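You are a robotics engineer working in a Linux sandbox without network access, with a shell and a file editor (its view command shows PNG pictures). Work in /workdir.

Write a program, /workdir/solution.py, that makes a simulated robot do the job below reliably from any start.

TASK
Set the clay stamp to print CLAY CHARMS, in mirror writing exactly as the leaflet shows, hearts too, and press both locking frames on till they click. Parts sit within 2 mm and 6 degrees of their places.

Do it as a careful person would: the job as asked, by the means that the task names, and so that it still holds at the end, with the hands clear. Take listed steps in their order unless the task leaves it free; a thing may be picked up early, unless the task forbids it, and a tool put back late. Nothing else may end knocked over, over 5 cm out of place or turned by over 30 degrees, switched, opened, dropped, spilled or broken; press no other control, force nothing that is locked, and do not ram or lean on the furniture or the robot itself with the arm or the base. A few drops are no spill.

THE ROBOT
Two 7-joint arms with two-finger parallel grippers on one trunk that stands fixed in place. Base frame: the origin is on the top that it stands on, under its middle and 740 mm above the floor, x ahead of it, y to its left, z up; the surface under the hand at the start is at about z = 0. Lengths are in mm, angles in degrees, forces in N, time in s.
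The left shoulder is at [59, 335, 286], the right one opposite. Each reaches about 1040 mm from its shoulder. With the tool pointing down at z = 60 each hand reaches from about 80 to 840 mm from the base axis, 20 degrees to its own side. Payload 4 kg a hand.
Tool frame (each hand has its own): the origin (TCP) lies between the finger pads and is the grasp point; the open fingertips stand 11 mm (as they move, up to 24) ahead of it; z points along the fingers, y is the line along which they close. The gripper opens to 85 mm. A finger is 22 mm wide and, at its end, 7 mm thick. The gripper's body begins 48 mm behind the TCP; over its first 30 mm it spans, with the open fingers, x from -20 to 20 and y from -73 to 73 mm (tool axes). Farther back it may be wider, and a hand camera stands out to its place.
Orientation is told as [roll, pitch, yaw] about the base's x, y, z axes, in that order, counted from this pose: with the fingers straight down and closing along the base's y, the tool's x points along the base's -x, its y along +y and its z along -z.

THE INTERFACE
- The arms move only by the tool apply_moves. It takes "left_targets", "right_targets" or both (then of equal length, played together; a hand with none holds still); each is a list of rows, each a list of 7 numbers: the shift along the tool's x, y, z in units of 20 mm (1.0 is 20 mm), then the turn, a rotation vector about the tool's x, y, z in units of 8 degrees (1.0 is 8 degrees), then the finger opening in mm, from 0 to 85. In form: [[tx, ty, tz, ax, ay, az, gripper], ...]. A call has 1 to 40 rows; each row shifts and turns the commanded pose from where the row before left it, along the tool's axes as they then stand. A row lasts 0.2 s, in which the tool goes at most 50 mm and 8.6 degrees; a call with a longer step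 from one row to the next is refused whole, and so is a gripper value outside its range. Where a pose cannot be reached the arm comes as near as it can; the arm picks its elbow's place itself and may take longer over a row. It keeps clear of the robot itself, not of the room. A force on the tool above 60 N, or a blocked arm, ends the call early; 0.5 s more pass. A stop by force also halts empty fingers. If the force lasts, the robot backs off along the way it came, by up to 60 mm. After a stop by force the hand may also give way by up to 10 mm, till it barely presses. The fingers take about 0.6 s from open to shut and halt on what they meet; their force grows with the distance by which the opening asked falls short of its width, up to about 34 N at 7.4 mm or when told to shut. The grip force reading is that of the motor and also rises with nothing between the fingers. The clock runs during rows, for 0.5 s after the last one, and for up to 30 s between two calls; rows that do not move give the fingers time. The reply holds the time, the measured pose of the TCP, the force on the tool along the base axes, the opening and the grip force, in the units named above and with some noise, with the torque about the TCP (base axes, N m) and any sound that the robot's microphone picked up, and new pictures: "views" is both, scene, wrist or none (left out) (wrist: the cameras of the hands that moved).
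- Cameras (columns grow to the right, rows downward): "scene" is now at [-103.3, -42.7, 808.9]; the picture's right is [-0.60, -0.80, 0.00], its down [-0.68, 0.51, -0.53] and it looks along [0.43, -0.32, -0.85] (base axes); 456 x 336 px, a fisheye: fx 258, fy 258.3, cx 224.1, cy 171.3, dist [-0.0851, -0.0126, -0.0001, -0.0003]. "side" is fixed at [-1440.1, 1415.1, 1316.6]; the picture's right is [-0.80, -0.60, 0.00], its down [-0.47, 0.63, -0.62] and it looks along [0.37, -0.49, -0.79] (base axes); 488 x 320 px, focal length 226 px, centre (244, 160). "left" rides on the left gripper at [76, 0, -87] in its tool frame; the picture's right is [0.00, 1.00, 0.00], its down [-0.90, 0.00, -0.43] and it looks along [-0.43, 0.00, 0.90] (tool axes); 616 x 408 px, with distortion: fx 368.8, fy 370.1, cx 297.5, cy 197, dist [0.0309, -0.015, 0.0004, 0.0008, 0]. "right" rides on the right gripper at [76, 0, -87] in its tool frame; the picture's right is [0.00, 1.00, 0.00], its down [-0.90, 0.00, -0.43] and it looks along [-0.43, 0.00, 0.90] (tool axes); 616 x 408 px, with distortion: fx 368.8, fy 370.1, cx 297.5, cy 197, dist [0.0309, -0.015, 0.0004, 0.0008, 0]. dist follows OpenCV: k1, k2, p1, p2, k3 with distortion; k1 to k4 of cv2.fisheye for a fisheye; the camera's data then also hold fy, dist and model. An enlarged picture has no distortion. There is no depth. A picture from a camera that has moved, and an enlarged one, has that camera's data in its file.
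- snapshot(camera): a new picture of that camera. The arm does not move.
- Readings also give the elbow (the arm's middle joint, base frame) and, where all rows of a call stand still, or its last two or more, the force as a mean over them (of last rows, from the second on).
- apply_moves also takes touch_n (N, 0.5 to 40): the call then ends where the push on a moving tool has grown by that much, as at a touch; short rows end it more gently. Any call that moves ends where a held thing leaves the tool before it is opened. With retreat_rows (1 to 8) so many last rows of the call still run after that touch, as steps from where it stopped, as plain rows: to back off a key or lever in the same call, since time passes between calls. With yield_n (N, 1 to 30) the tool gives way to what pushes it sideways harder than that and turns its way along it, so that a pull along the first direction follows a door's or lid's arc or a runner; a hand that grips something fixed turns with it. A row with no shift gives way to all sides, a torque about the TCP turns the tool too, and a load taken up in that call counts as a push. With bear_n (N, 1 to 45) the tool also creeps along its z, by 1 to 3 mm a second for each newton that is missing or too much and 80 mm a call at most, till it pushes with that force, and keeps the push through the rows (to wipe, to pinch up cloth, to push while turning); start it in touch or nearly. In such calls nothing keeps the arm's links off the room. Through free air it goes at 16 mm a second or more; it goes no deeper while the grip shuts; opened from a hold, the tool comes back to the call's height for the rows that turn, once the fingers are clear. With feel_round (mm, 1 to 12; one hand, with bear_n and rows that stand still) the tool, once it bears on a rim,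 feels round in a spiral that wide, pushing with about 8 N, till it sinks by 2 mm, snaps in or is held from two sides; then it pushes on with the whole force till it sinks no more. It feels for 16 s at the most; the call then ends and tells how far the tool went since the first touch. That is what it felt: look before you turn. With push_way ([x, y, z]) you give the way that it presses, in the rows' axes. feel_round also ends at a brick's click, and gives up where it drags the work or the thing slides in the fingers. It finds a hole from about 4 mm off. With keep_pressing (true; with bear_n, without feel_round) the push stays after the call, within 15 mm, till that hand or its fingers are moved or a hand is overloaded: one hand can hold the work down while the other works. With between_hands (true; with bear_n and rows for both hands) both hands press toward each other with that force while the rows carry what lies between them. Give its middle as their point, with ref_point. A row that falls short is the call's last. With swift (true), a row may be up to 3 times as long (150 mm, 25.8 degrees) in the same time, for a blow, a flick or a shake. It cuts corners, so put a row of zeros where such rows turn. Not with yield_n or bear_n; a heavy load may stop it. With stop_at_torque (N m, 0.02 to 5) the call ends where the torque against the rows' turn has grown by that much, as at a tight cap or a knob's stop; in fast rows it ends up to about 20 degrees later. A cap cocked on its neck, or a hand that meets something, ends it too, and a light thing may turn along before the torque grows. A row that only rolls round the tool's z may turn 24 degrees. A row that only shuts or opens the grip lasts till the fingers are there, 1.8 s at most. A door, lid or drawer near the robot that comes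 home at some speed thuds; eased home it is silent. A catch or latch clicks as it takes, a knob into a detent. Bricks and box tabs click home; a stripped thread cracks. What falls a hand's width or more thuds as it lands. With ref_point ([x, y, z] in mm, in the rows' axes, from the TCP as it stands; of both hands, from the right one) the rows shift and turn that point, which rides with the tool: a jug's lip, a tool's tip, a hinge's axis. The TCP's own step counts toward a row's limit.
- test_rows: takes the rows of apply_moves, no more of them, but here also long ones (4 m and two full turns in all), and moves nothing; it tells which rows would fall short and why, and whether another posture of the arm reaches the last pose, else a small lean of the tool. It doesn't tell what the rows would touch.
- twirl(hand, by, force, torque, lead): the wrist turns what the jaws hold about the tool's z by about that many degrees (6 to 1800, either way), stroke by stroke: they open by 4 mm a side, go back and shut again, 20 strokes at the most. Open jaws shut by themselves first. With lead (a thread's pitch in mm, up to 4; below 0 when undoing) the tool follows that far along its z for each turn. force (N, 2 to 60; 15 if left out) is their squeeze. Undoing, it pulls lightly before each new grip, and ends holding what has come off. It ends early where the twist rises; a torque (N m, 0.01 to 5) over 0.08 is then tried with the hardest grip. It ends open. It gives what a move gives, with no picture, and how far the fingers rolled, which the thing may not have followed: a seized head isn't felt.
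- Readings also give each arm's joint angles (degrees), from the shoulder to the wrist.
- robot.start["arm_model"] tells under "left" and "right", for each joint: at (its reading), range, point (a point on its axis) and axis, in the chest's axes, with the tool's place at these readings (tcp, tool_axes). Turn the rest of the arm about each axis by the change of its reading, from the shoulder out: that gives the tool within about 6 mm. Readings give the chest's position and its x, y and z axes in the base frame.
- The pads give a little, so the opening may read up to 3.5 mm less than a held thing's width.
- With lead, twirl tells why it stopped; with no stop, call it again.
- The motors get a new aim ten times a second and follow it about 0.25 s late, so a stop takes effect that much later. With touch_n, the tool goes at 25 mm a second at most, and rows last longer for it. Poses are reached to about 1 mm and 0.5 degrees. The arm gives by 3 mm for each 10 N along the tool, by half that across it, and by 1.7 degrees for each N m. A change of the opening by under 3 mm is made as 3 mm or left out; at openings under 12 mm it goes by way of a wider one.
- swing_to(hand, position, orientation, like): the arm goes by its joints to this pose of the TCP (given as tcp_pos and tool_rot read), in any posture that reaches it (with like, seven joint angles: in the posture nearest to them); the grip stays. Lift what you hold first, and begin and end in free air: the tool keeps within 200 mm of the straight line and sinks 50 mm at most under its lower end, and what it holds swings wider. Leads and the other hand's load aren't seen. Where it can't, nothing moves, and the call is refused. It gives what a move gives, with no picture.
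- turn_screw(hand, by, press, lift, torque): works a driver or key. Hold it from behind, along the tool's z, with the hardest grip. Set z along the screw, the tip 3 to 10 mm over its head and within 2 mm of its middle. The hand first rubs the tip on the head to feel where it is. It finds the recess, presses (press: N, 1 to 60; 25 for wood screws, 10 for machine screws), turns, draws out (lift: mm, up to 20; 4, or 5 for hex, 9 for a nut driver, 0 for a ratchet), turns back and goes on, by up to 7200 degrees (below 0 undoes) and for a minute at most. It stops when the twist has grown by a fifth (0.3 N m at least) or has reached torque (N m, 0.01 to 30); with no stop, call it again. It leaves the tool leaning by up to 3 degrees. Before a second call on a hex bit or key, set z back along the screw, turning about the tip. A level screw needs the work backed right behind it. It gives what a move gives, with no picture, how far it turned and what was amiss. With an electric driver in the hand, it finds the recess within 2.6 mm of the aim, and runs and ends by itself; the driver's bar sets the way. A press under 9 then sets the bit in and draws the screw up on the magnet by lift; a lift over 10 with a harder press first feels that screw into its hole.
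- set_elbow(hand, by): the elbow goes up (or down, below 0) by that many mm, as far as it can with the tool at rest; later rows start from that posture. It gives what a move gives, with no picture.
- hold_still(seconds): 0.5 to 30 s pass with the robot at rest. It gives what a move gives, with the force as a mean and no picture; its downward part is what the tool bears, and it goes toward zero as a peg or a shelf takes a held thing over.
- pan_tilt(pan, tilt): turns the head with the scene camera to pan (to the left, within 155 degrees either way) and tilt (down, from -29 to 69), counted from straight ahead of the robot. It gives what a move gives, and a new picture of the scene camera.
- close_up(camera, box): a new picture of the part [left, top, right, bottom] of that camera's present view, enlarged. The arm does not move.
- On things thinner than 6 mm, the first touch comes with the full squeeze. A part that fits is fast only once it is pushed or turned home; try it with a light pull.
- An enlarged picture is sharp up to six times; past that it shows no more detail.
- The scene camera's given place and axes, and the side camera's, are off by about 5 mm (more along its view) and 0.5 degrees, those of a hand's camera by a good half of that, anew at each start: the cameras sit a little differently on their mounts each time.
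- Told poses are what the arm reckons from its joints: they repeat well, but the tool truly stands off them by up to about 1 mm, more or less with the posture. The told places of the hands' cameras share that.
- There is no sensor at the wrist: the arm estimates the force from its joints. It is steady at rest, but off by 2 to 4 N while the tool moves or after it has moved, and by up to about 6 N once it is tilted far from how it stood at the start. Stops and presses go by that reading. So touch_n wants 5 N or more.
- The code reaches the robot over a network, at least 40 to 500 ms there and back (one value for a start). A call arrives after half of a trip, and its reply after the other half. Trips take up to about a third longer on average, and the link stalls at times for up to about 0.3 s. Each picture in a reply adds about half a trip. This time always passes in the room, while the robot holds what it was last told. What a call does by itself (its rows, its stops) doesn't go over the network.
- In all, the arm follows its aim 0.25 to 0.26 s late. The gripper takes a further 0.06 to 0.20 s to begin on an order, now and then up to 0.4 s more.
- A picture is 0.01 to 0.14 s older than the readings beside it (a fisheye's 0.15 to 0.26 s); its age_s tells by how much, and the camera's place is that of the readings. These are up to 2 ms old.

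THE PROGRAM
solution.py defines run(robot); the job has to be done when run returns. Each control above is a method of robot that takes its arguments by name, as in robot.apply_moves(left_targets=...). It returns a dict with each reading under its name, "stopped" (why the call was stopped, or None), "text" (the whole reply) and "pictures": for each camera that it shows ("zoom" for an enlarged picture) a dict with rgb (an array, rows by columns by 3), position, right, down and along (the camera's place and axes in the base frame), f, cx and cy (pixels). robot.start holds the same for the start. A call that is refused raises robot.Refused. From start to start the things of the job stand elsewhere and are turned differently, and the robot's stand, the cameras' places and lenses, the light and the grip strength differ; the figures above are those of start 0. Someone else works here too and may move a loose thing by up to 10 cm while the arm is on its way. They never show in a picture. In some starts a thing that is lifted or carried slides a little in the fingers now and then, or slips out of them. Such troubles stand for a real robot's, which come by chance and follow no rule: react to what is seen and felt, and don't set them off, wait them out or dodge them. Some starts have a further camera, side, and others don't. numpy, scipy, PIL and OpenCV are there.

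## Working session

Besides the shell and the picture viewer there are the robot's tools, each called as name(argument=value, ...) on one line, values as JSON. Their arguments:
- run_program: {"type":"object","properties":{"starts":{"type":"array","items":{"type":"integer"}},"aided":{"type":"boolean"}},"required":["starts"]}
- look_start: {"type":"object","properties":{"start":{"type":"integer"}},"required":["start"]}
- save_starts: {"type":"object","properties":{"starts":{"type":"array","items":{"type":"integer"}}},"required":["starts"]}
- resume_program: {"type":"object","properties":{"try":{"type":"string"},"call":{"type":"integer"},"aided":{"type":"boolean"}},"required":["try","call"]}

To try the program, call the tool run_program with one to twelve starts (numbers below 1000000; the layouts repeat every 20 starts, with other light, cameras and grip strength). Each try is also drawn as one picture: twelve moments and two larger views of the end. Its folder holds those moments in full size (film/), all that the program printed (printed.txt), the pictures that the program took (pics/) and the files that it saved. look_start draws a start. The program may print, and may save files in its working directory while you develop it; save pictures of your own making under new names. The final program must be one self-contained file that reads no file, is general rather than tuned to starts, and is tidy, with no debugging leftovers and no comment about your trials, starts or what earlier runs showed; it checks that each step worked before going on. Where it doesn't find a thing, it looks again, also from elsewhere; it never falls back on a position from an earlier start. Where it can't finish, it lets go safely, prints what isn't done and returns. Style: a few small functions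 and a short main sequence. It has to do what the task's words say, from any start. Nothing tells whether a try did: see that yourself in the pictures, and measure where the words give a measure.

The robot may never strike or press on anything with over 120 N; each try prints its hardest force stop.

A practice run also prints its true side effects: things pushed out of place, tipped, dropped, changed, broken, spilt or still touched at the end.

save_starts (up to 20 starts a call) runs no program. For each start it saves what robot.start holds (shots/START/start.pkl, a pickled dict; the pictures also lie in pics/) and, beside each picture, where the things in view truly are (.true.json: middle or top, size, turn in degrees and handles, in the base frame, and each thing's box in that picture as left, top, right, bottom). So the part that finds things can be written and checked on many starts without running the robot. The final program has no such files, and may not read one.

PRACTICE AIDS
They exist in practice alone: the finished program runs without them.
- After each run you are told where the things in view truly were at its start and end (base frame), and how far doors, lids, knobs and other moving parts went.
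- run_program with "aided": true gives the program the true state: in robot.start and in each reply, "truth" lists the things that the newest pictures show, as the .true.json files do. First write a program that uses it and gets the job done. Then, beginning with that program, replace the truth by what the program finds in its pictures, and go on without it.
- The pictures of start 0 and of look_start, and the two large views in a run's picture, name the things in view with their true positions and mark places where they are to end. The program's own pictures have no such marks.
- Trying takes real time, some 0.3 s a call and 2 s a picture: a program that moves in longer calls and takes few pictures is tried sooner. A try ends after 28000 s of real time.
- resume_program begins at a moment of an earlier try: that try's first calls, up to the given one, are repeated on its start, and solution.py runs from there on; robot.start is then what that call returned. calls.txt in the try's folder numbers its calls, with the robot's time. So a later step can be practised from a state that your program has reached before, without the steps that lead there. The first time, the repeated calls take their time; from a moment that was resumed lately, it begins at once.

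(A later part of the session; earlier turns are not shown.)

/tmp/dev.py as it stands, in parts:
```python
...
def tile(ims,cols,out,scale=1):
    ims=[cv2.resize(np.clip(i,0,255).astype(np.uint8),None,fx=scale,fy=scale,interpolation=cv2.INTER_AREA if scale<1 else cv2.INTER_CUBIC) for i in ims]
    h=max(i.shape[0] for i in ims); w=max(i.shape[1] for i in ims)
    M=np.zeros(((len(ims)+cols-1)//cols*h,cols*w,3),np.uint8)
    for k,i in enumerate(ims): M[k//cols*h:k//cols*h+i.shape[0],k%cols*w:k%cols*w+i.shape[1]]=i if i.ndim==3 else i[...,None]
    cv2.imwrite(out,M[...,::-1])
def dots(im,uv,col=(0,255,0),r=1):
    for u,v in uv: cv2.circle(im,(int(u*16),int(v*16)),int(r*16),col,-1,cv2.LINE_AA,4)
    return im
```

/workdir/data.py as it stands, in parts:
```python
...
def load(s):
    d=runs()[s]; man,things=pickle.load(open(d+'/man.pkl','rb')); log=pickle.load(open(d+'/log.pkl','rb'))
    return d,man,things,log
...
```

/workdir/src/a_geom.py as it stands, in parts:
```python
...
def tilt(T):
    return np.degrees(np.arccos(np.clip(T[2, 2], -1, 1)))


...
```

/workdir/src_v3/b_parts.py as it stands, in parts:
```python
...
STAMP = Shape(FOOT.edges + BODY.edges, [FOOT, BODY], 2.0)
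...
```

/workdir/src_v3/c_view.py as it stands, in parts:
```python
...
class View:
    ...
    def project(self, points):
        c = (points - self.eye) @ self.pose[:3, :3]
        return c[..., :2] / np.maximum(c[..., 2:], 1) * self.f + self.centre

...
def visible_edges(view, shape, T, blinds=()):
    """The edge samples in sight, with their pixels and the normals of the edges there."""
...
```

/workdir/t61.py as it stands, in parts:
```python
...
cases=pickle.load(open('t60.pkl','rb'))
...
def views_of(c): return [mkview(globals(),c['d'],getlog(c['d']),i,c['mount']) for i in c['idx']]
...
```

```bash
cd /workdir && export OMP_NUM_THREADS=1 && cat > t62.py <<'E'
from t61 import *
R={}
for a in (0,1): R.update(pickle.load(open('t61_%d.pkl'%a,'rb')))
sc=lambda r:r[2]+r[4]+0.5*r[3]
neg_q=[]; ranks=[]
for k,res in sorted(R.items()):
    c=cases[k]
    if not res: continue
    best=max(res,key=sc); first=next(i for i,r in enumerate(res) if sc(r)>sc(best)-0.06)
    tops=[max(res[:n],key=sc) for n in (12,30,60,120)]
    if len(c['idx'])==1 and 'None q' in c['was']: neg_q.append([t[2]+t[4] for t in tops]+[best[3],k]); continue
    ranks.append(first)
    if first>=12 or best[2]+best[4]<0.7: print(k,c['d'][5:],c['n'],len(c['idx']),c['was'][-14:],'rank',first,' '.join('%.2f/t%.0f'%(t[2]+t[4],tilt(t[1])) for t in tops),'col%.2f'%best[3],'C' if c['clipped'] else '')
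print(len(ranks),np.histogram(ranks,[0,1,3,6,12,30,60,120])[0])
N=np.array(neg_q); print(len(N),np.percentile(N[:,:4],[50,90,97,100],axis=0)); print(N[N[:,3]>0.55])
E
python t62.py
```

```text
[(0, 232), (30, 1), (45, 1), (90, 4), (101, 5)]
84 021_start44 258 2 2 None q0.84 rank 3 0.43/t41 0.43/t41 0.43/t41 0.43/t41 col0.94 
93 021_start50 47 2 2 None q0.91 rank 28 0.32/t20 0.53/t47 0.53/t47 0.53/t47 col0.89 
178 021_start55 49 2 2 None q0.87 rank 105 0.41/t17 0.51/t37 0.51/t37 0.62/t72 col0.90 
316 022_start51 315 2 t89.6)') q0.87 rank 1 0.68/t93 0.69/t89 0.69/t89 0.69/t89 col0.95 
318 022_start51 339 2 2 None q0.89 rank 11 0.53/t71 0.53/t71 0.53/t71 0.53/t71 col0.89 
400 022_start64 406 2 t89.2)') q0.87 rank 0 0.67/t93 0.67/t93 0.67/t93 0.67/t93 col0.95 
613 022_start75 404 1 t66.1)') q0.57 rank 1 0.40/t25 0.40/t25 0.40/t25 0.40/t25 col0.65 
645 022_start75 684 1 t50.5)') q0.62 rank 82 0.17/t176 0.17/t176 0.26/t98 0.36/t42 col0.60 C
684 023_start81 717 1 116.8)') q0.55 rank 9 0.42/t56 0.38/t39 0.38/t39 0.38/t39 col0.70 C
709 023_start83 276 1 111.4)') q0.55 rank 1 0.41/t39 0.41/t39 0.41/t39 0.41/t39 col0.70 C
726 023_start83 632 1 111.2)') q0.56 rank 1 0.35/t40 0.35/t40 0.35/t40 0.35/t40 col0.67 C
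743 023_start85 122 2 2 None q0.75 rank 2 0.45/t109 0.47/t175 0.47/t175 0.47/t175 col0.96 
803 023_start87 279 2 t23.1)') q0.70 rank 0 0.69/t19 0.69/t19 0.69/t19 0.69/t19 col0.82 
815 023_start87 352 1 t96.2)') q0.65 rank 0 0.64/t96 0.64/t96 0.64/t96 0.64/t96 col0.89 
834 023_start90 75 1 t73.2)') q0.56 rank 13 0.35/t73 0.43/t86 0.43/t86 0.43/t86 col0.77 C
846 023_start90 276 1 t73.4)') q0.56 rank 5 0.41/t48 0.42/t54 0.42/t54 0.42/t54 col0.84 C
848 023_start90 282 2 t90.2)') q0.93 rank 0 0.62/t82 0.62/t82 0.62/t82 0.62/t82 col0.92 
849 023_start90 481 2 121.1)') q0.72 rank 13 0.54/t122 0.88/t102 0.88/t102 0.88/t102 col0.66 
858 023_start90 606 1 111.8)') q0.55 rank 1 0.40/t57 0.40/t57 0.40/t57 0.40/t57 col0.53 C
880 023_start92 275 2 t90.7)') q0.90 rank 1 0.68/t90 0.67/t126 0.67/t126 0.67/t126 col0.75 
884 023_start92 300 2 t90.5)') q0.89 rank 0 0.65/t90 0.65/t90 0.65/t90 0.65/t90 col0.69 
890 023_start92 369 2 t90.1)') q0.87 rank 0 0.68/t90 0.68/t90 0.68/t90 0.68/t90 col0.74 
899 023_start92 395 1 129.1)') q0.69 rank 0 0.03/t44 0.03/t44 0.03/t44 0.03/t44 col0.55 C
901 023_start92 401 2 t90.2)') q0.89 rank 0 0.67/t90 0.67/t90 0.67/t90 0.67/t90 col0.68 
904 023_start92 422 2 t90.7)') q0.88 rank 0 0.67/t90 0.67/t90 0.67/t90 0.67/t90 col0.68 
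907 023_start92 445 2 t90.4)') q0.87 rank 1 0.67/t90 0.67/t90 0.67/t90 0.67/t90 col0.70 
915 023_start92 473 2 t90.9)') q0.89 rank 1 0.60/t91 0.60/t91 0.58/t127 0.58/t127 col0.72 
918 023_start92 494 2 t90.6)') q0.89 rank 0 0.58/t91 0.58/t91 0.58/t91 0.58/t91 col0.67 
923 023_start92 519 2 2 None q0.89 rank 1 0.58/t90 0.58/t90 0.58/t90 0.58/t90 col0.68 
960 023_start97 74 1 t73.2)') q0.56 rank 0 0.43/t88 0.42/t65 0.42/t65 0.41/t34 col0.82 C
973 023_start97 258 1 t73.2)') q0.55 rank 8 0.41/t48 0.41/t48 0.41/t48 0.41/t48 col0.79 C
981 023_start97 487 2 2 None q0.38 rank 0 0.36/t70 0.34/t47 0.34/t47 0.34/t47 col0.68 
1056 028_start109 210 2  t0.0)') q0.89 rank 29 0.78/t3 1.06/t0 1.06/t0 1.06/t0 col0.89 
1062 028_start110 55 2 2 None q0.05 rank 0 0.05/t179 0.05/t175 0.05/t175 0.05/t175 col0.90 
1145 029_start138 415 1 111.5)') q0.56 rank 0 0.40/t56 0.40/t56 0.40/t56 0.44/t75 col0.53 C
1159 029_start157 119 1 116.5)') q0.55 rank 3 0.43/t39 0.43/t39 0.43/t39 0.43/t39 col0.70 C
1162 029_start157 167 2 2 None q0.46 rank 81 0.43/t71 0.43/t71 0.49/t90 0.57/t90 col0.45 
1165 029_start157 183 1 171.9)') q0.55 rank 27 0.54/t172 0.90/t135 0.90/t135 0.90/t135 col0.89 
1166 029_start157 191 2 2 None q0.49 rank 55 0.48/t129 0.48/t129 0.80/t135 0.80/t135 col0.89 
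1167 029_start157 205 1 132.3)') q0.65 rank 0 0.69/t170 0.69/t170 0.69/t170 0.69/t170 col0.91 
1168 029_start157 211 2 129.7)') q0.80 rank 2 0.63/t130 0.63/t130 0.63/t130 0.63/t130 col0.94 
1170 029_start157 423 2 101.5)') q0.92 rank 14 0.90/t101 0.97/t104 0.97/t104 0.97/t104 col0.95 
215 [120  64  12   9   6   1   3]
77 [[0.4  0.4  0.41 0.41]
 [0.45 0.46 0.46 0.48]
 [0.81 0.81 0.82 0.82]
 [0.83 0.83 0.83 0.83]]
[[   0.45    0.36    0.64    0.66    0.11   43.  ]
 [   0.83    0.83    0.83    0.83    0.96  264.  ]
 [   0.79    0.79    0.79    0.79    0.95  444.  ]
 [   0.32    0.53    0.36    0.64    0.12  453.  ]
 [   0.82    0.83    0.83    0.83    0.94  466.  ]
 [   0.82    0.82    0.83    0.83    0.95  486.  ]
 [   0.52    0.6     0.62    0.67    0.24 1061.  ]]
```

```bash
cd /workdir && export OMP_NUM_THREADS=1 && cat > t63.py <<'E'
from t61 import *
R={}
for a in (0,1): R.update(pickle.load(open('t61_%d.pkl'%a,'rb')))
sc=lambda r:r[2]+r[4]+0.5*r[3]; ims=[]
for k in eval(sys.argv[1]):
    c=cases[k]; v=views_of(c)[0]; best=max(R[k],key=sc); im=v.rgb.astype(np.uint8).copy()
    dots(im,visible_edges(v,STAMP,best[1])[1],r=2); dots(im,v.project(c['at'][None]),(255,0,0),6)
    im=cv2.resize(im,(372,248),interpolation=cv2.INTER_AREA); cv2.putText(im,'%d q%.2f'%(k,best[2]),(5,22),0,0.7,(255,255,0),2); ims.append(im)
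tile(ims,4,'o.png')
for k,c in enumerate(cases):
    m=re.search(r'q0\.(5[5-9]|6[0-4])',c['was'])
    if m and len(c['idx'])==1 and 'None q' not in c['was']: print(k,c['was'][9:],end='; ')
E
python t63.py "[316,400,848,880,915,743,318,1167,1168,815,803,93]"
```

```text
[(0, 232), (30, 1), (45, 1), (90, 4), (101, 5)]
613 '(816.5 -183.6 11.8 h5.1 t66.1)') q0.57; 645 '(677.2 -178.8 9.6 h-6.5 t50.5)') q0.62; 684 '(967.5 390.6 23.4 h31.5 t116.8)') q0.55; 709 '(958.1 392.8 21.7 h37.6 t111.4)') q0.55; 726 '(956.4 392.5 21.7 h37.6 t111.2)') q0.56; 779 '(464.1 -56.2 42.9 h50.4 t96.5)') q0.57; 834 '(864.5 400.3 14.1 h-147.2 t73.2)') q0.56; 846 '(866.0 400.8 14.2 h-147.3 t73.4)') q0.56; 858 '(962.2 393.5 21.8 h38.7 t111.8)') q0.55; 960 '(864.0 400.1 14.1 h-147.4 t73.2)') q0.56; 973 '(864.7 400.0 14.2 h-147.2 t73.2)') q0.55; 1124 '(321.9 137.7 13.7 h-171.4 t96.0)') q0.62; 1145 '(960.6 391.7 21.7 h37.8 t111.5)') q0.56; 1159 '(962.2 393.5 23.3 h32.6 t116.5)') q0.55; 1165 '(471.1 -63.5 54.3 h19.6 t171.9)') q0.55; 
```

View /workdir/o.png

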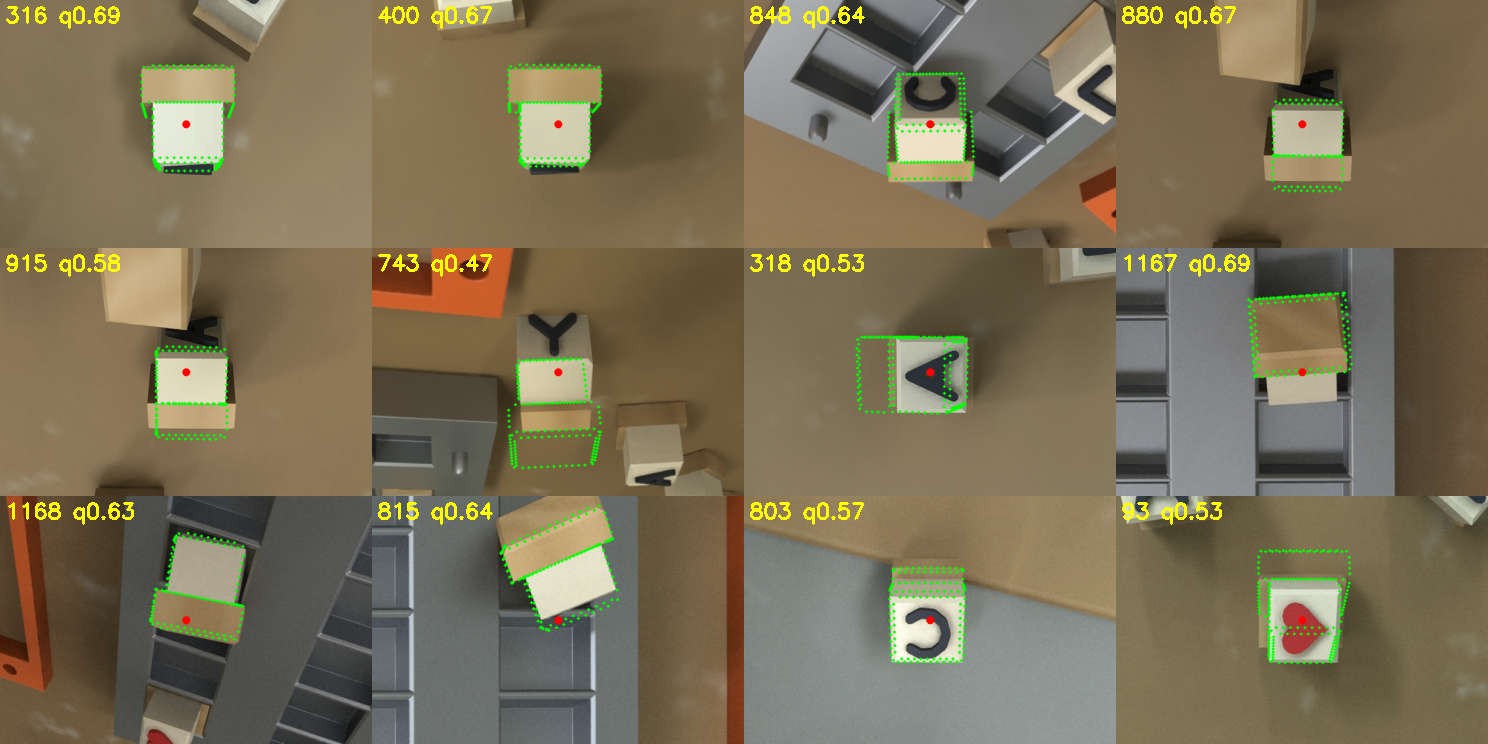

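```bash
cd /workdir && wc -l src/*.py && cat src/f_stamp.py
```

```text
  115 src/a_geom.py
   52 src/b_parts.py
  120 src/c_view.py
  227 src/d_hand.py
  149 src/e_find.py
  133 src/f_stamp.py
  154 src/g_plan.py
  167 src/h_bench.py
  277 src/i_work.py
   63 src/z_main.py
 1457 total


# ---------------------------------------------------------------- reading stamps

Stamp = collections.namedtuple("Stamp", "pose glyph")

LEVELS = np.array([TABLE_Z, BOARD_Z, BOARD_Z + PLATE_THICK - POCKET_DEPTH, BOARD_Z + PLATE_THICK])
UPRIGHT, LYING = [(0, 0, 0)], [(0, 90, 0), (101.5, 0, 0), (0, -90, 0), (-101.5, 0, 0)]
TIPPED = [(18, 0, 0), (-18, 0, 0), (0, 15, 0), (0, -15, 0)]
TUMBLES = [(0, 0), (180, 0), *itertools.product((20, 45, 70, 95, 120), range(0, 180, 30))]


def middle(T):
    return apply(T, STAMP_MIDDLE)


def settled(T):
    """Where a stamp that is let go ends up: one that is only tipped drops onto its foot."""
    return level(T, apply(T, STAMP_CORNERS)[:, 2].min()) if tilt(T) < 25 else T


@functools.lru_cache(None)
def glyph_image(glyph):
    """A stamp's top at 2 pixels to the millimetre, rows along its x and columns along its y."""
    image = np.full((36 * 8, 34 * 8), 255, np.uint8)
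    lines = [np.round(np.array(stroke)[:, ::-1] * 16 + (135.5, 143.5)).astype(np.int32) for stroke in STROKES[glyph]]
    if glyph == "*":
        cv2.fillPoly(image, lines, 0)
    cv2.polylines(image, lines, False, 0, 4 if glyph == "*" else 42)
    return cv2.GaussianBlur(cv2.resize(image, (34, 36), interpolation=cv2.INTER_AREA).astype(np.float32), (0, 0), 1)


def raised_glyph(glyph, slant):
    """The glyph with the dark sides of its 2 mm relief, as a ray of that slope (x and y to z) sees them."""
    return np.min([cv2.getRectSubPix(glyph_image(glyph), (34, 36), (16.5 + s * slant[1], 17.5 + s * slant[0]))
                   for s in (-2, 0, 2)], 0)


def read_glyph(view, T, turns, reach):
    """The glyph, pose and score that match a stamp's top best, within `reach` mm of T and at one of the turns."""
    n, best = int(2 * reach), []
    grid = np.mgrid[-17.5 - n:18 + n, -16.5 - n:17 + n, 54:55].reshape(3, 36 + 2 * n, -1).transpose(1, 2, 0) / 2
    shade = 0.68 * np.percentile(sample(view.rgb[..., 1], view.project(apply(T, grid))), 97)
    green = cv2.GaussianBlur(np.minimum(view.rgb[..., 1], np.float32(shade)), (0, 0), 0.3 * view.scale(T[:3, 3]))
    for turn in turns:
        turned = T @ pose(turn=(0, 0, turn))
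        patch = sample(green, view.project(apply(turned, grid)))
        ray = apply(np.linalg.inv(turned), view.eye) - (0, 0, 27)
        slant = ray[:2] / max(ray[2], 0.3 * np.linalg.norm(ray))
        for glyph in STROKES:
            match = cv2.matchTemplate(patch, raised_glyph(glyph, slant), cv2.TM_CCOEFF_NORMED)
            _, score, _, (y, x) = cv2.minMaxLoc(match)
            best.append((score, glyph, turn, (x - n) / 2, (y - n) / 2))
    score, glyph, turn, x, y = max(best)
    return glyph, T @ pose(turn=(0, 0, turn)) @ pose((x, y, 0)), score


def face_points(solid, chosen):
    """Points spread over a solid's big faces, with their normals."""
    out = []
    for plane in solid.planes[np.abs(solid.planes[:, :3]).max(1) > 0.99]:
        corners = solid.corners[np.abs(solid.corners @ plane[:3] + plane[3]) < 1e-3]
        if chosen(plane):
            out += [np.r_[corners.mean(0) * (1 - k) + c * k, plane[:3]] for c in corners for k in (0.35, 0.75)]
    return np.array(out)


FACES = [(CREAM, face_points(BODY, lambda plane: abs(plane[2]) < 0.5)),
         (TAN, face_points(FOOT, lambda plane: plane[2] < 0.5))]


def colour_match(view, T, grey, shifts=np.zeros((1, 2))):
    """How well the faces in sight show the body's and the foot's colours, for each shift in the picture.

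    The score stays near a middling value where hardly any of these faces is in sight.
    """
    total, count = 2.1, 3.0
    for colour, faces in FACES:
        points = apply(T, faces[:, :3])
        facing = ((faces[:, 3:] @ T[:3, :3].T) * (view.eye - points)).sum(1) / np.linalg.norm(view.eye - points[0])
        seen = warmth(sample(view.log, view.project(points)[:, None] + shifts)) - grey
        total = total + np.maximum(facing, 0) @ ramp(np.abs(seen - colour - 0.02), 0.17, 0.08)
        count += np.maximum(facing, 0).sum()
    return total / count


def tumbled_guesses(view, at, grey):
    """The likeliest ways for a stamp to lie near a point, by edges and colours."""
    scale, guesses = view.scale(at), []
    shifts = np.mgrid[-12:13:2, -12:13:2].reshape(2, -1).T * scale
    smooth = cv2.GaussianBlur(view.log, (0, 0), 0.7 * scale)
    slopes = np.dstack([cv2.Sobel(smooth, -1, *d) * scale / 8 for d in ((1, 0), (0, 1))])
    for (lean, roll), spin in itertools.product(TUMBLES, range(0, 360, 15)):
        T = pose(at, Rotation.from_euler("ZXZ", (spin, lean, roll), degrees=True).as_matrix()) @ pose(-STAMP_MIDDLE)
        _, uv, normal = visible_edges(view, STAMP, T)
        if len(uv) > 30:
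            g = sample(slopes[..., [1, 4]], uv[::2, None] + shifts)
            across = np.abs((g * normal[::2, None]).sum(2))
            edges = (across ** 2 / (np.linalg.norm(g, axis=2) ** 2 + 0.03 ** 2)).mean(0)
            score = edges + 0.5 * colour_match(view, T, grey, shifts)
            shift = view.pose[:3, :2] @ shifts[score.argmax()] / scale
            guesses.append((score.max(), len(guesses), pose(shift) @ T))
    return [T for _, _, T in sorted(guesses, reverse=True)[:12]]


def glyph_match(view, T):
    """A gain if the stamp's top faces the camera and shows a glyph there, a loss if it shows none."""
    to_eye = view.eye - middle(T)
    return read_glyph(view, T, (0, 180), 0.5)[2] - 0.75 if T[:3, 2] @ to_eye > 0.5 * np.linalg.norm(to_eye) else 0


def examine(views, at, grey, blinds):
    """The stamp near a point, or None. Its glyph is None unless it stands upright. A second view tells its depth."""
    view = views[0]

    def likeliest(views, guesses, reaches):
        tries = [fit(views, STAMP, T, reaches, (9, 9, 9, 15, 15, 15), blinds) for T in guesses]
        tries = [(T, quality + glyph_match(views[-1], T)) for T, quality in tries]
        return max(tries, key=lambda found: found[1] + 0.5 * colour_match(view, found[0], grey)[0])

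    _, T, _ = read_glyph(view, pose(at - STAMP_MIDDLE), range(0, 360, 6), 13)
    T, quality = likeliest([view], [T @ pose(turn=(0, 0, a)) for a in (-10, 0, 10)], (2.5, 2, 1.5, 1, 0.7, 0.5))
    if quality < 0.8:
        T, quality = likeliest([view], [T, *tumbled_guesses(view, at, grey)], (3, 2.5, 2, 1.5, 1, 0.7, 0.5))
    if quality > 0.5 and len(views) > 1:
        along_ray = [pose((middle(T) - view.eye) * k) @ T for k in np.linspace(-0.15, 0.15, 21)]
        T, quality = likeliest(views, along_ray, (1.5, 1.2, 1.2))
    if quality < 0.55:
        return None
    if tilt(T) > 8:
        return Stamp(T, None)
    glyph, read, score = read_glyph(view, T, (0, 180), 1.5)
    return Stamp(pose(T[:3, 3], read[:3, :3]), glyph if score > 0.8 else None)
```

```bash
cd /workdir && cat src/h_bench.py && cat exp/rec.py && cat build.py
```

```text
# ---------------------------------------------------------------- what is known of the table

# Where the hand's camera surveys from: its x, and how far the tool leans outward.
STATIONS = ((760, 25), (530, 25), (330, 25), (300, 0))
SURVEY_Y = (-20, 130, -90)


class Bench:
    """The hand, the loose things, and the slots and rows that are done."""

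    def __init__(self, robot):
        self.hand = Hand(robot)
        self.board, self.plate, self.grey = None, pose(turn=(0, 0, 180)), 0.0
        self.stamps, self.frames, self.filled, self.locked = [], [], set(), set()
        self.surveys, self.steps, self.calibrated = 0, 0, False

    def row_pose(self, row):
        return self.plate @ pose((0, ROW_Y * (1 - 2 * row), PLATE_THICK))

    def slot_pose(self, slot):
        return self.row_pose(slot[0]) @ pose(((slot[1] - 2.5) * PITCH, 0, -POCKET_DEPTH))

    def floor(self, at):
        on_board = BOARD_Z if covered(at[:2], self.board, 402, 152) else TABLE_Z
        return self.plate[2, 3] + PLATE_THICK if covered(at[:2], self.plate, 90, 52) else on_board

    def mounted(self, but=None):
        """The bodies that stand on the plate."""
        return ([(self.slot_pose(slot), HEAD) for slot in self.filled - {but}]
                + [(self.row_pose(row), bar) for row in self.locked for bar in FRAME.solids])

    def terrain(self, but=None):
        bodies = [(self.board, BOARD_BULK), *((self.plate, solid) for solid in (PLATE_BULK, *PINS)), *self.mounted()]
        bodies += [(stamp.pose, solid) for stamp in self.stamps if stamp is not but for solid in (FOOT, HEAD)]
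        return Terrain(bodies + [(T, FRAME_BULK) for T in self.frames], self.hand.leaflet, self.hand.misses)

    def examine(self, views, at):
        """The stamp near a point, set down on what bears it; two views tell that height themselves."""
        stamp = examine(views, at, self.grey, [(self.plate, PLATE_BULK), *self.mounted()])
        if stamp is None:
            return None
        T, ray = stamp.pose, middle(stamp.pose) - views[-1].eye
        lowest = apply(T, STAMP_CORNERS)[:, 2].min()
        floor = self.floor(middle(T)) if len(views) == 1 else LEVELS[np.abs(LEVELS - lowest).argmin()]
        if len(views) == 1 or abs(floor - lowest) < 3:
            T = pose(ray / ray[2] * (floor - lowest)) @ T
        return stamp._replace(pose=settled(T) if tilt(T) < 4 else T)

    def sits_in(self, stamp, slot):
        glyph, place = LAYOUT[slot[0]][slot[1]], self.slot_pose(slot)
        turn = angle(stamp.pose, place)
        return (stamp.glyph == glyph and gap(stamp.pose, place) < 2.5
                and (min(turn, 180 - turn) if glyph in SYMMETRIC else turn) < 5)

    def sits_on(self, frame, row):
        turn = angle(frame, self.row_pose(row))
        return gap(frame, self.row_pose(row)) < 2.5 and min(turn, 180 - turn) < 3


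def station(x, y, lean):
    T = tool_pose((0, 0, 0), 180, (0, -lean, 0))
    return pulled_in(pose((x, y, 400) - (T @ CAMERA)[:3, 3]) @ T)


def survey(bench):
    """Looks the whole table over, each time from another line, and reads the stamps that are new."""
    hand, views = bench.hand, []
    stations = [station(x, SURVEY_Y[bench.surveys % len(SURVEY_Y)], lean) for x, lean in STATIONS]
    bench.surveys += 1
    for T in stations:
        hand.travel(T, 85)
        views.append(hand.look())
    bench.grey = np.nanpercentile(warmth(top_view(views, TABLE_Z)), 30)
    guesses = [*shifted(find_plate(views, bench.grey, heading(bench.plate)), (-5, 0, 5), (-5, 0, 5)), bench.plate]
    fit_plate(bench, views, guesses, (4, 3, 2, 2), least=0.3)
    if not bench.calibrated:
        calibrate(bench)
        for view in views:
            view.mount(hand.mount)
    if bench.board is None:
        hand.leaflet, bench.board = find_leaflet(views, bench.grey), find_board(views, bench.grey)
    taken = leaflet_height(CELLS, hand.leaflet) > 5
    for row in bench.locked:
        taken |= covered(CELLS, bench.row_pose(row), 100, 26)
    bench.frames = find_frames(views, bench.grey, taken, bench.floor)
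    for slot in bench.filled:
        taken |= covered(CELLS, bench.slot_pose(slot), 17, 16)
    read_stamps(bench, stamp_spots(views, bench.grey, bench.board, taken), stations, views)
    tops = [middle(stamp.pose)[2] + 16 for stamp in bench.stamps] + [T[2, 3] + 36 for T in bench.frames]
    hand.clear_z = max([CLEAR_Z] + [top + 12 for top in tops])


def read_stamps(bench, spots, stations, views):
    """Takes a close look at each spot where no stamp was known, from the station that sees it best."""
    def best_station(spot):
        around = spot + rectangle(22, 22, 0)
        return np.argmin([np.linalg.norm(view.eye - spot) + 500 * (~view.shows(around)).sum() for view in views])

    def known(spot, within):
        return any(np.linalg.norm((middle(stamp.pose) - spot)[:2]) < within for stamp in bench.stamps)

    bench.stamps = [stamp for stamp in bench.stamps
                    if any(np.linalg.norm((middle(stamp.pose) - spot)[:2]) < 8 for spot in spots)]
    for k in reversed(range(len(stations))):
        for spot in spots:
            if best_station(spot) == k and not known(spot, 14):
                if gap(bench.hand.aim, stations[k]) > 10:
                    bench.hand.travel(stations[k])
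                spot = views[k].locate(views[k].project(spot), bench.floor(spot) + 20) - (0, 0, 6)
                stamp = bench.examine([bench.hand.look(spot, 34)], spot)
                if stamp and not known(middle(stamp.pose), 14):
                    bench.stamps.append(stamp)


def calibrate(bench):
    """Finds how the camera really sits on the hand, from three sides of the plate."""
    hand, seen, mount, plate = bench.hand, [], np.eye(4), bench.plate

    def poses(x):
        return pose(x[:3], x[3:6]), pose((*x[6:8], BOARD_Z), (0, 0, x[8]))

    def misses(x):
        sitting, lying = poses(x)
        return np.concatenate([twist(lying @ top, told @ sitting @ T @ top) / (0.3, 0.3, 0.3, 1.5, 0.4, 0.15)
                               for told, T in seen] + [x[:6] / (3, 3, 4, 0.3, 0.3, 0.3)])

    top = pose((0, 0, PLATE_THICK))
    for spin in (180, 90, 0):
        hand.hover(tool_pose((*bench.plate[:2, 3], 110), spin), 85)
        view = hand.look()
        view.mount(mount)
        T, _ = best_fit([view], PLATE, shifted(plate, (-6, 0, 6), (-6, 0, 6), (-8, 0, 8)), (6, 4, 3, 2, 1.5),
                        (50, 50, 20, 0.3, 0.3, 3))
        T, quality = best_fit([view], PLATE, shifted(T, range(-8, 9, 2), (-3, 0, 3)), (2, 1.5, 1, 1, 0.7, 0.7),
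                              (9, 9, 3, 0.3, 1, 3))
        seen.append((view.told, np.linalg.inv(view.pose) @ T))
        found = least_squares(misses, np.r_[np.zeros(6), plate[:2, 3], heading(plate)])
        if quality < 0.45 or np.abs(found.fun).max() > 6:
            raise Trouble("the views of the plate don't agree")
        mount, plate = poses(found.x)
    hand.mount, bench.plate, bench.calibrated = mount, plate, True


def fit_plate(bench, views, guesses, reaches, blinds=(), least=0.45):
    """Takes the plate's pose from the guess that fits best; of two about as good, the one where it has not moved."""
    mounted = [(np.linalg.inv(bench.plate) @ T, solid) for T, solid in bench.mounted()]
    tries = [fit(views, PLATE, guess, reaches, (6, 6, 0.3, 0.05, 0.05, 3),
                 [*((guess @ T, solid) for T, solid in mounted), *blinds]) for guess in guesses]
    T, quality = max(tries, key=lambda found: found[1] - 0.02 * min(gap(found[0], bench.plate), 5))
    if quality < least:
        raise Trouble("the plate is not where it was")
    bench.plate = level(T, T[2, 3])


def look_at_plate(bench, tool):
    """Checks the plate's place, ends included, from above it with the tool turned as given."""
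    hand = bench.hand
    camera_side = np.r_[(tool @ CAMERA)[:2, 3] - apply(tool, (0, 0, 100))[:2], 0]
    at = bench.plate[:3, 3] + 25 * camera_side / np.linalg.norm(camera_side) + (0, 0, 115)
    hand.hover(pose(at, tool[:3, :3]))
    view = hand.look()
    blinds = held_bodies(hand, view)
    fit_plate(bench, [view], shifted(bench.plate, (-4, 0, 4), (-3, 0, 3)), (3, 2, 1.5, 1), blinds)
    if fit([view], PLATE_ENDS, bench.plate, (1.5,), (0.01,) * 6, [*bench.mounted(), *blinds])[1] < 0.4:
        raise Trouble("the plate is not where it was")
import pickle, time, traceback
MODEL={'arm_model': {'left': {'at': [-5.69, 16.2, -38.34, 88.46, 10.2, 78.86, 146.49], 'range': [[-175.0, 175.0], [-126.0, 126.0], [-175.0, 175.0], [2.0, 145.0], [-175.0, 175.0], [-117.0, 117.0], [-175.0, 175.0]], 'point': [[60.0, 330.0, -128.3], [59.5, 335.3, 0.0], [117.2, 347.5, 202.1], [172.4, 348.0, 405.2], [339.6, 229.7, 366.1], [426.2, 172.2, 345.7], [426.2, 172.1, 178.2]], 'axis': [[0.0, 0.0, -1.0], [-0.0992, 0.9951, 0.0], [0.2776, 0.0277, 0.9603], [0.5151, 0.8395, -0.1731], [0.8181, -0.5417, -0.1929], [0.5522, 0.8337, 0.0007], [0.0006, 0.0004, -1.0]], 'slides': [False, False, False, False, False, False, False], 'tcp': [426.3, 172.2, 36.2], 'tool_axes': [[-1.0, 0.0001, -0.0006], [0.0001, 1.0, 0.0004], [0.0006, 0.0004, -1.0]]}, 'right': {'at': [-7.64, 17.63, -39.52, 95.56, 11.69, 70.93, 145.64], 'range': [[-175.0, 175.0], [-126.0, 126.0], [-175.0, 175.0], [2.0, 145.0], [-175.0, 175.0], [-117.0, 117.0], [-175.0, 175.0]], 'point': [[60.0, -330.0, -128.3], [59.3, -335.3, 0.0], [121.6, -350.1, 200.5], [181.6, -353.2, 402.3], [341.0, -236.4, 335.8], [423.6, -179.7, 301.4], [423.7, -179.2, 133.9]], 'axis': [[0.0, 0.0, 1.0], [0.1329, 0.9911, 0.0], [-0.3002, 0.0403, -0.953], [-0.4985, 0.8452, 0.1927],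 [-0.7804, -0.5343, 0.3248], [-0.5647, 0.8253, 0.001], [-0.001, -0.002, 1.0]], 'slides': [False, False, False, False, False, False, False], 'tcp': [423.8, -178.9, -8.1], 'tool_axes': [[-1.0, -0.0004, -0.001], [-0.0004, 1.0, 0.002], [0.001, 0.002, -1.0]]}}}
class Rec:
    def __init__(s, robot):
        s.r=robot; s.Refused=robot.Refused; s.start=robot.start; [s.start.setdefault(k,v) for k,v in MODEL.items()]; s.start.setdefault('pictures',{}).setdefault('left',{'cx':303,'cy':202,'f':369}); s.log=[('start',{},s.strip(robot.start))]; s.t=0; s.pics=0
    def strip(s,o):
        o=dict(o); o['pictures']={k:{a:b for a,b in p.items() if a!='rgb'} for k,p in o.get('pictures',{}).items()}
        return o
    def __getattr__(s,name):
        def call(**k):
            try: o=getattr(s.r,name)(**k)
            except s.Refused as e:
                s.log.append((name,k,{'refused':str(e)})); say('REFUSED',name,e); raise
            s.log.append((name,k,s.strip(o))); s.t=o.get('t',s.t); s.pics+=name=='close_up'
            if o.get('stopped'): say('   stopped:',o['stopped'][:90],o.get('left_ft_force'))
            if name=='swing_to' and k['hand']=='left': say('   UNFLIP',o['left_joint angles'])
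            if 'short by' in o['text']: say('   short:',[l for l in o['text'].split('\n') if 'short by' in l][0][:200])
            for l in o['text'].split('\n'):
                if 'heard' in l.lower(): say('   SOUND',l[:150])
            return o
        return call
    def save(s): pickle.dump(s.log,open('log.pkl','wb'))
def say(*a):
    with open('detail.txt','a') as f: print('#%d p%d %.0fs'%(len(REC.log)-1,REC.pics,REC.t),*a,file=f)
def brief(T): return '(%.1f %.1f %.1f h%.1f t%.1f)'%(*T[:3,3],heading(T),tilt(T))
def spy(name,after=None,before=None,owner=None):
    f=getattr(owner,name) if owner else globals().get(name)
    if f is None: return
    def g(*a,**k):
        pre=before(*a,**k) if before else None
        try: r=f(*a,**k)
        except Trouble as e:
            if not hasattr(e,'said'): e.said=1; say('TROUBLE in',name,e)
            raise
        if after: say(name,after(r,pre,*a,**k))
        return r
    if owner: setattr(owner,name,g)
    else: globals()[name]=g
LASTFIT=[0]
_fit=fit
def fit(*a,**k):
    r=_fit(*a,**k); LASTFIT[0]=max(LASTFIT[0],r[1]); return r
def q():
    v=LASTFIT[0]; LASTFIT[0]=0; return 'q%.2f'%v
spy('survey',lambda r,p,b:'plate %s stamps %s frames %s leaflet %s'%(brief(b.plate),' '.join('%s(%.0f,%.0f)'%(s.glyph,*s.pose[:2,3]) for s in b.stamps),[brief(T) for T in b.frames],b.hand.leaflet))
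spy('calibrate',lambda r,p,b:twist(np.eye(4),b.hand.mount).round(2).tolist())
spy('examine',lambda r,p,b,views,at:'%d %s %s'%(len(views),r and (r.glyph,brief(r.pose)),q()),lambda *a:q(),owner=Bench)
spy('plan_stamp',lambda r,p,b,st,slot:'%s %s direct=%s cost %.1f open %d lean %.0f -> %s'%(slot,st.glyph,r[1],r[0].cost,r[0].opening,tilt(st.pose@r[0].grasp.pose@DOWN),brief(r[0].target)))
spy('take',lambda r,p,h,*a:'%s width %.1f force %s'%(r,h.width,h.reply['left_ft_force']))
spy('measure_load',lambda r,p,h,v:'%s %s'%(twist(np.linalg.inv(p),np.linalg.inv(h.load.grasp)).round(1),q()),lambda h,v:(q(),h.load.grasp)[1])
spy('fit_plate',lambda r,p,b,*a,**k:'%s %s'%(twist(p,b.plate).round(1)[[0,1,2,5]],q()),lambda b,*a,**k:(q(),b.plate)[1])
spy('lower',lambda r,p,h,T,*a:'%s off %s force %s'%(r,twist(T,h.tool@np.linalg.inv(h.load.grasp)).round(1),h.reply['left_ft_force']))
spy('press',lambda r,p,h,*a,**k:'%s moved %s force %s'%(a,(h.tool[:3,3]-p).round(1),h.reply['left_ft_force']),lambda h,*a,**k:h.tool[:3,3],owner=Hand)
spy('plan_frame',lambda r,p,b,F,row:'%s %s direct=%s cost %.1f open %d lean %.0f -> %s'%(row,brief(F),r[1],r[0].cost,r[0].opening,tilt(F@r[0].grasp.pose@DOWN),brief(r[0].target)))
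spy('examine_frame',lambda r,p,*a:'%s q%.2f'%(brief(r[0]),r[1]))
spy('seated',lambda r,p,*a:'%s %s'%(r,q()),lambda *a:q())
spy('inspect',lambda r,p,*a:r)
for n in ('look_at_plate','set_stamp','insert','fit_on_plate','set_down','let_go','set_frame','look_at_frame','press_frame'): spy(n)
_run=run
def run(robot):
    global REC
    np.set_printoptions(suppress=True,linewidth=200,precision=1)
    REC=Rec(robot); t0=time.time()
    try: _run(REC)
    finally:
        REC.save(); print('calls',len(REC.log),'pics',REC.pics,'sim %.0f'%REC.t,'real %.0f'%(time.time()-t0))
import sys,glob,os
# usage: build.py letters [extra files...]
letters=sys.argv[1]
out=''.join(open(f).read() for f in sorted(glob.glob('/workdir/src/*.py')) if letters=='all' or os.path.basename(f)[0] in letters)
for f in sys.argv[2:]: out+='\n\n'+open(f).read()
open('/workdir/solution.py','w').write(out)
print(len(out.splitlines()),'lines')
```

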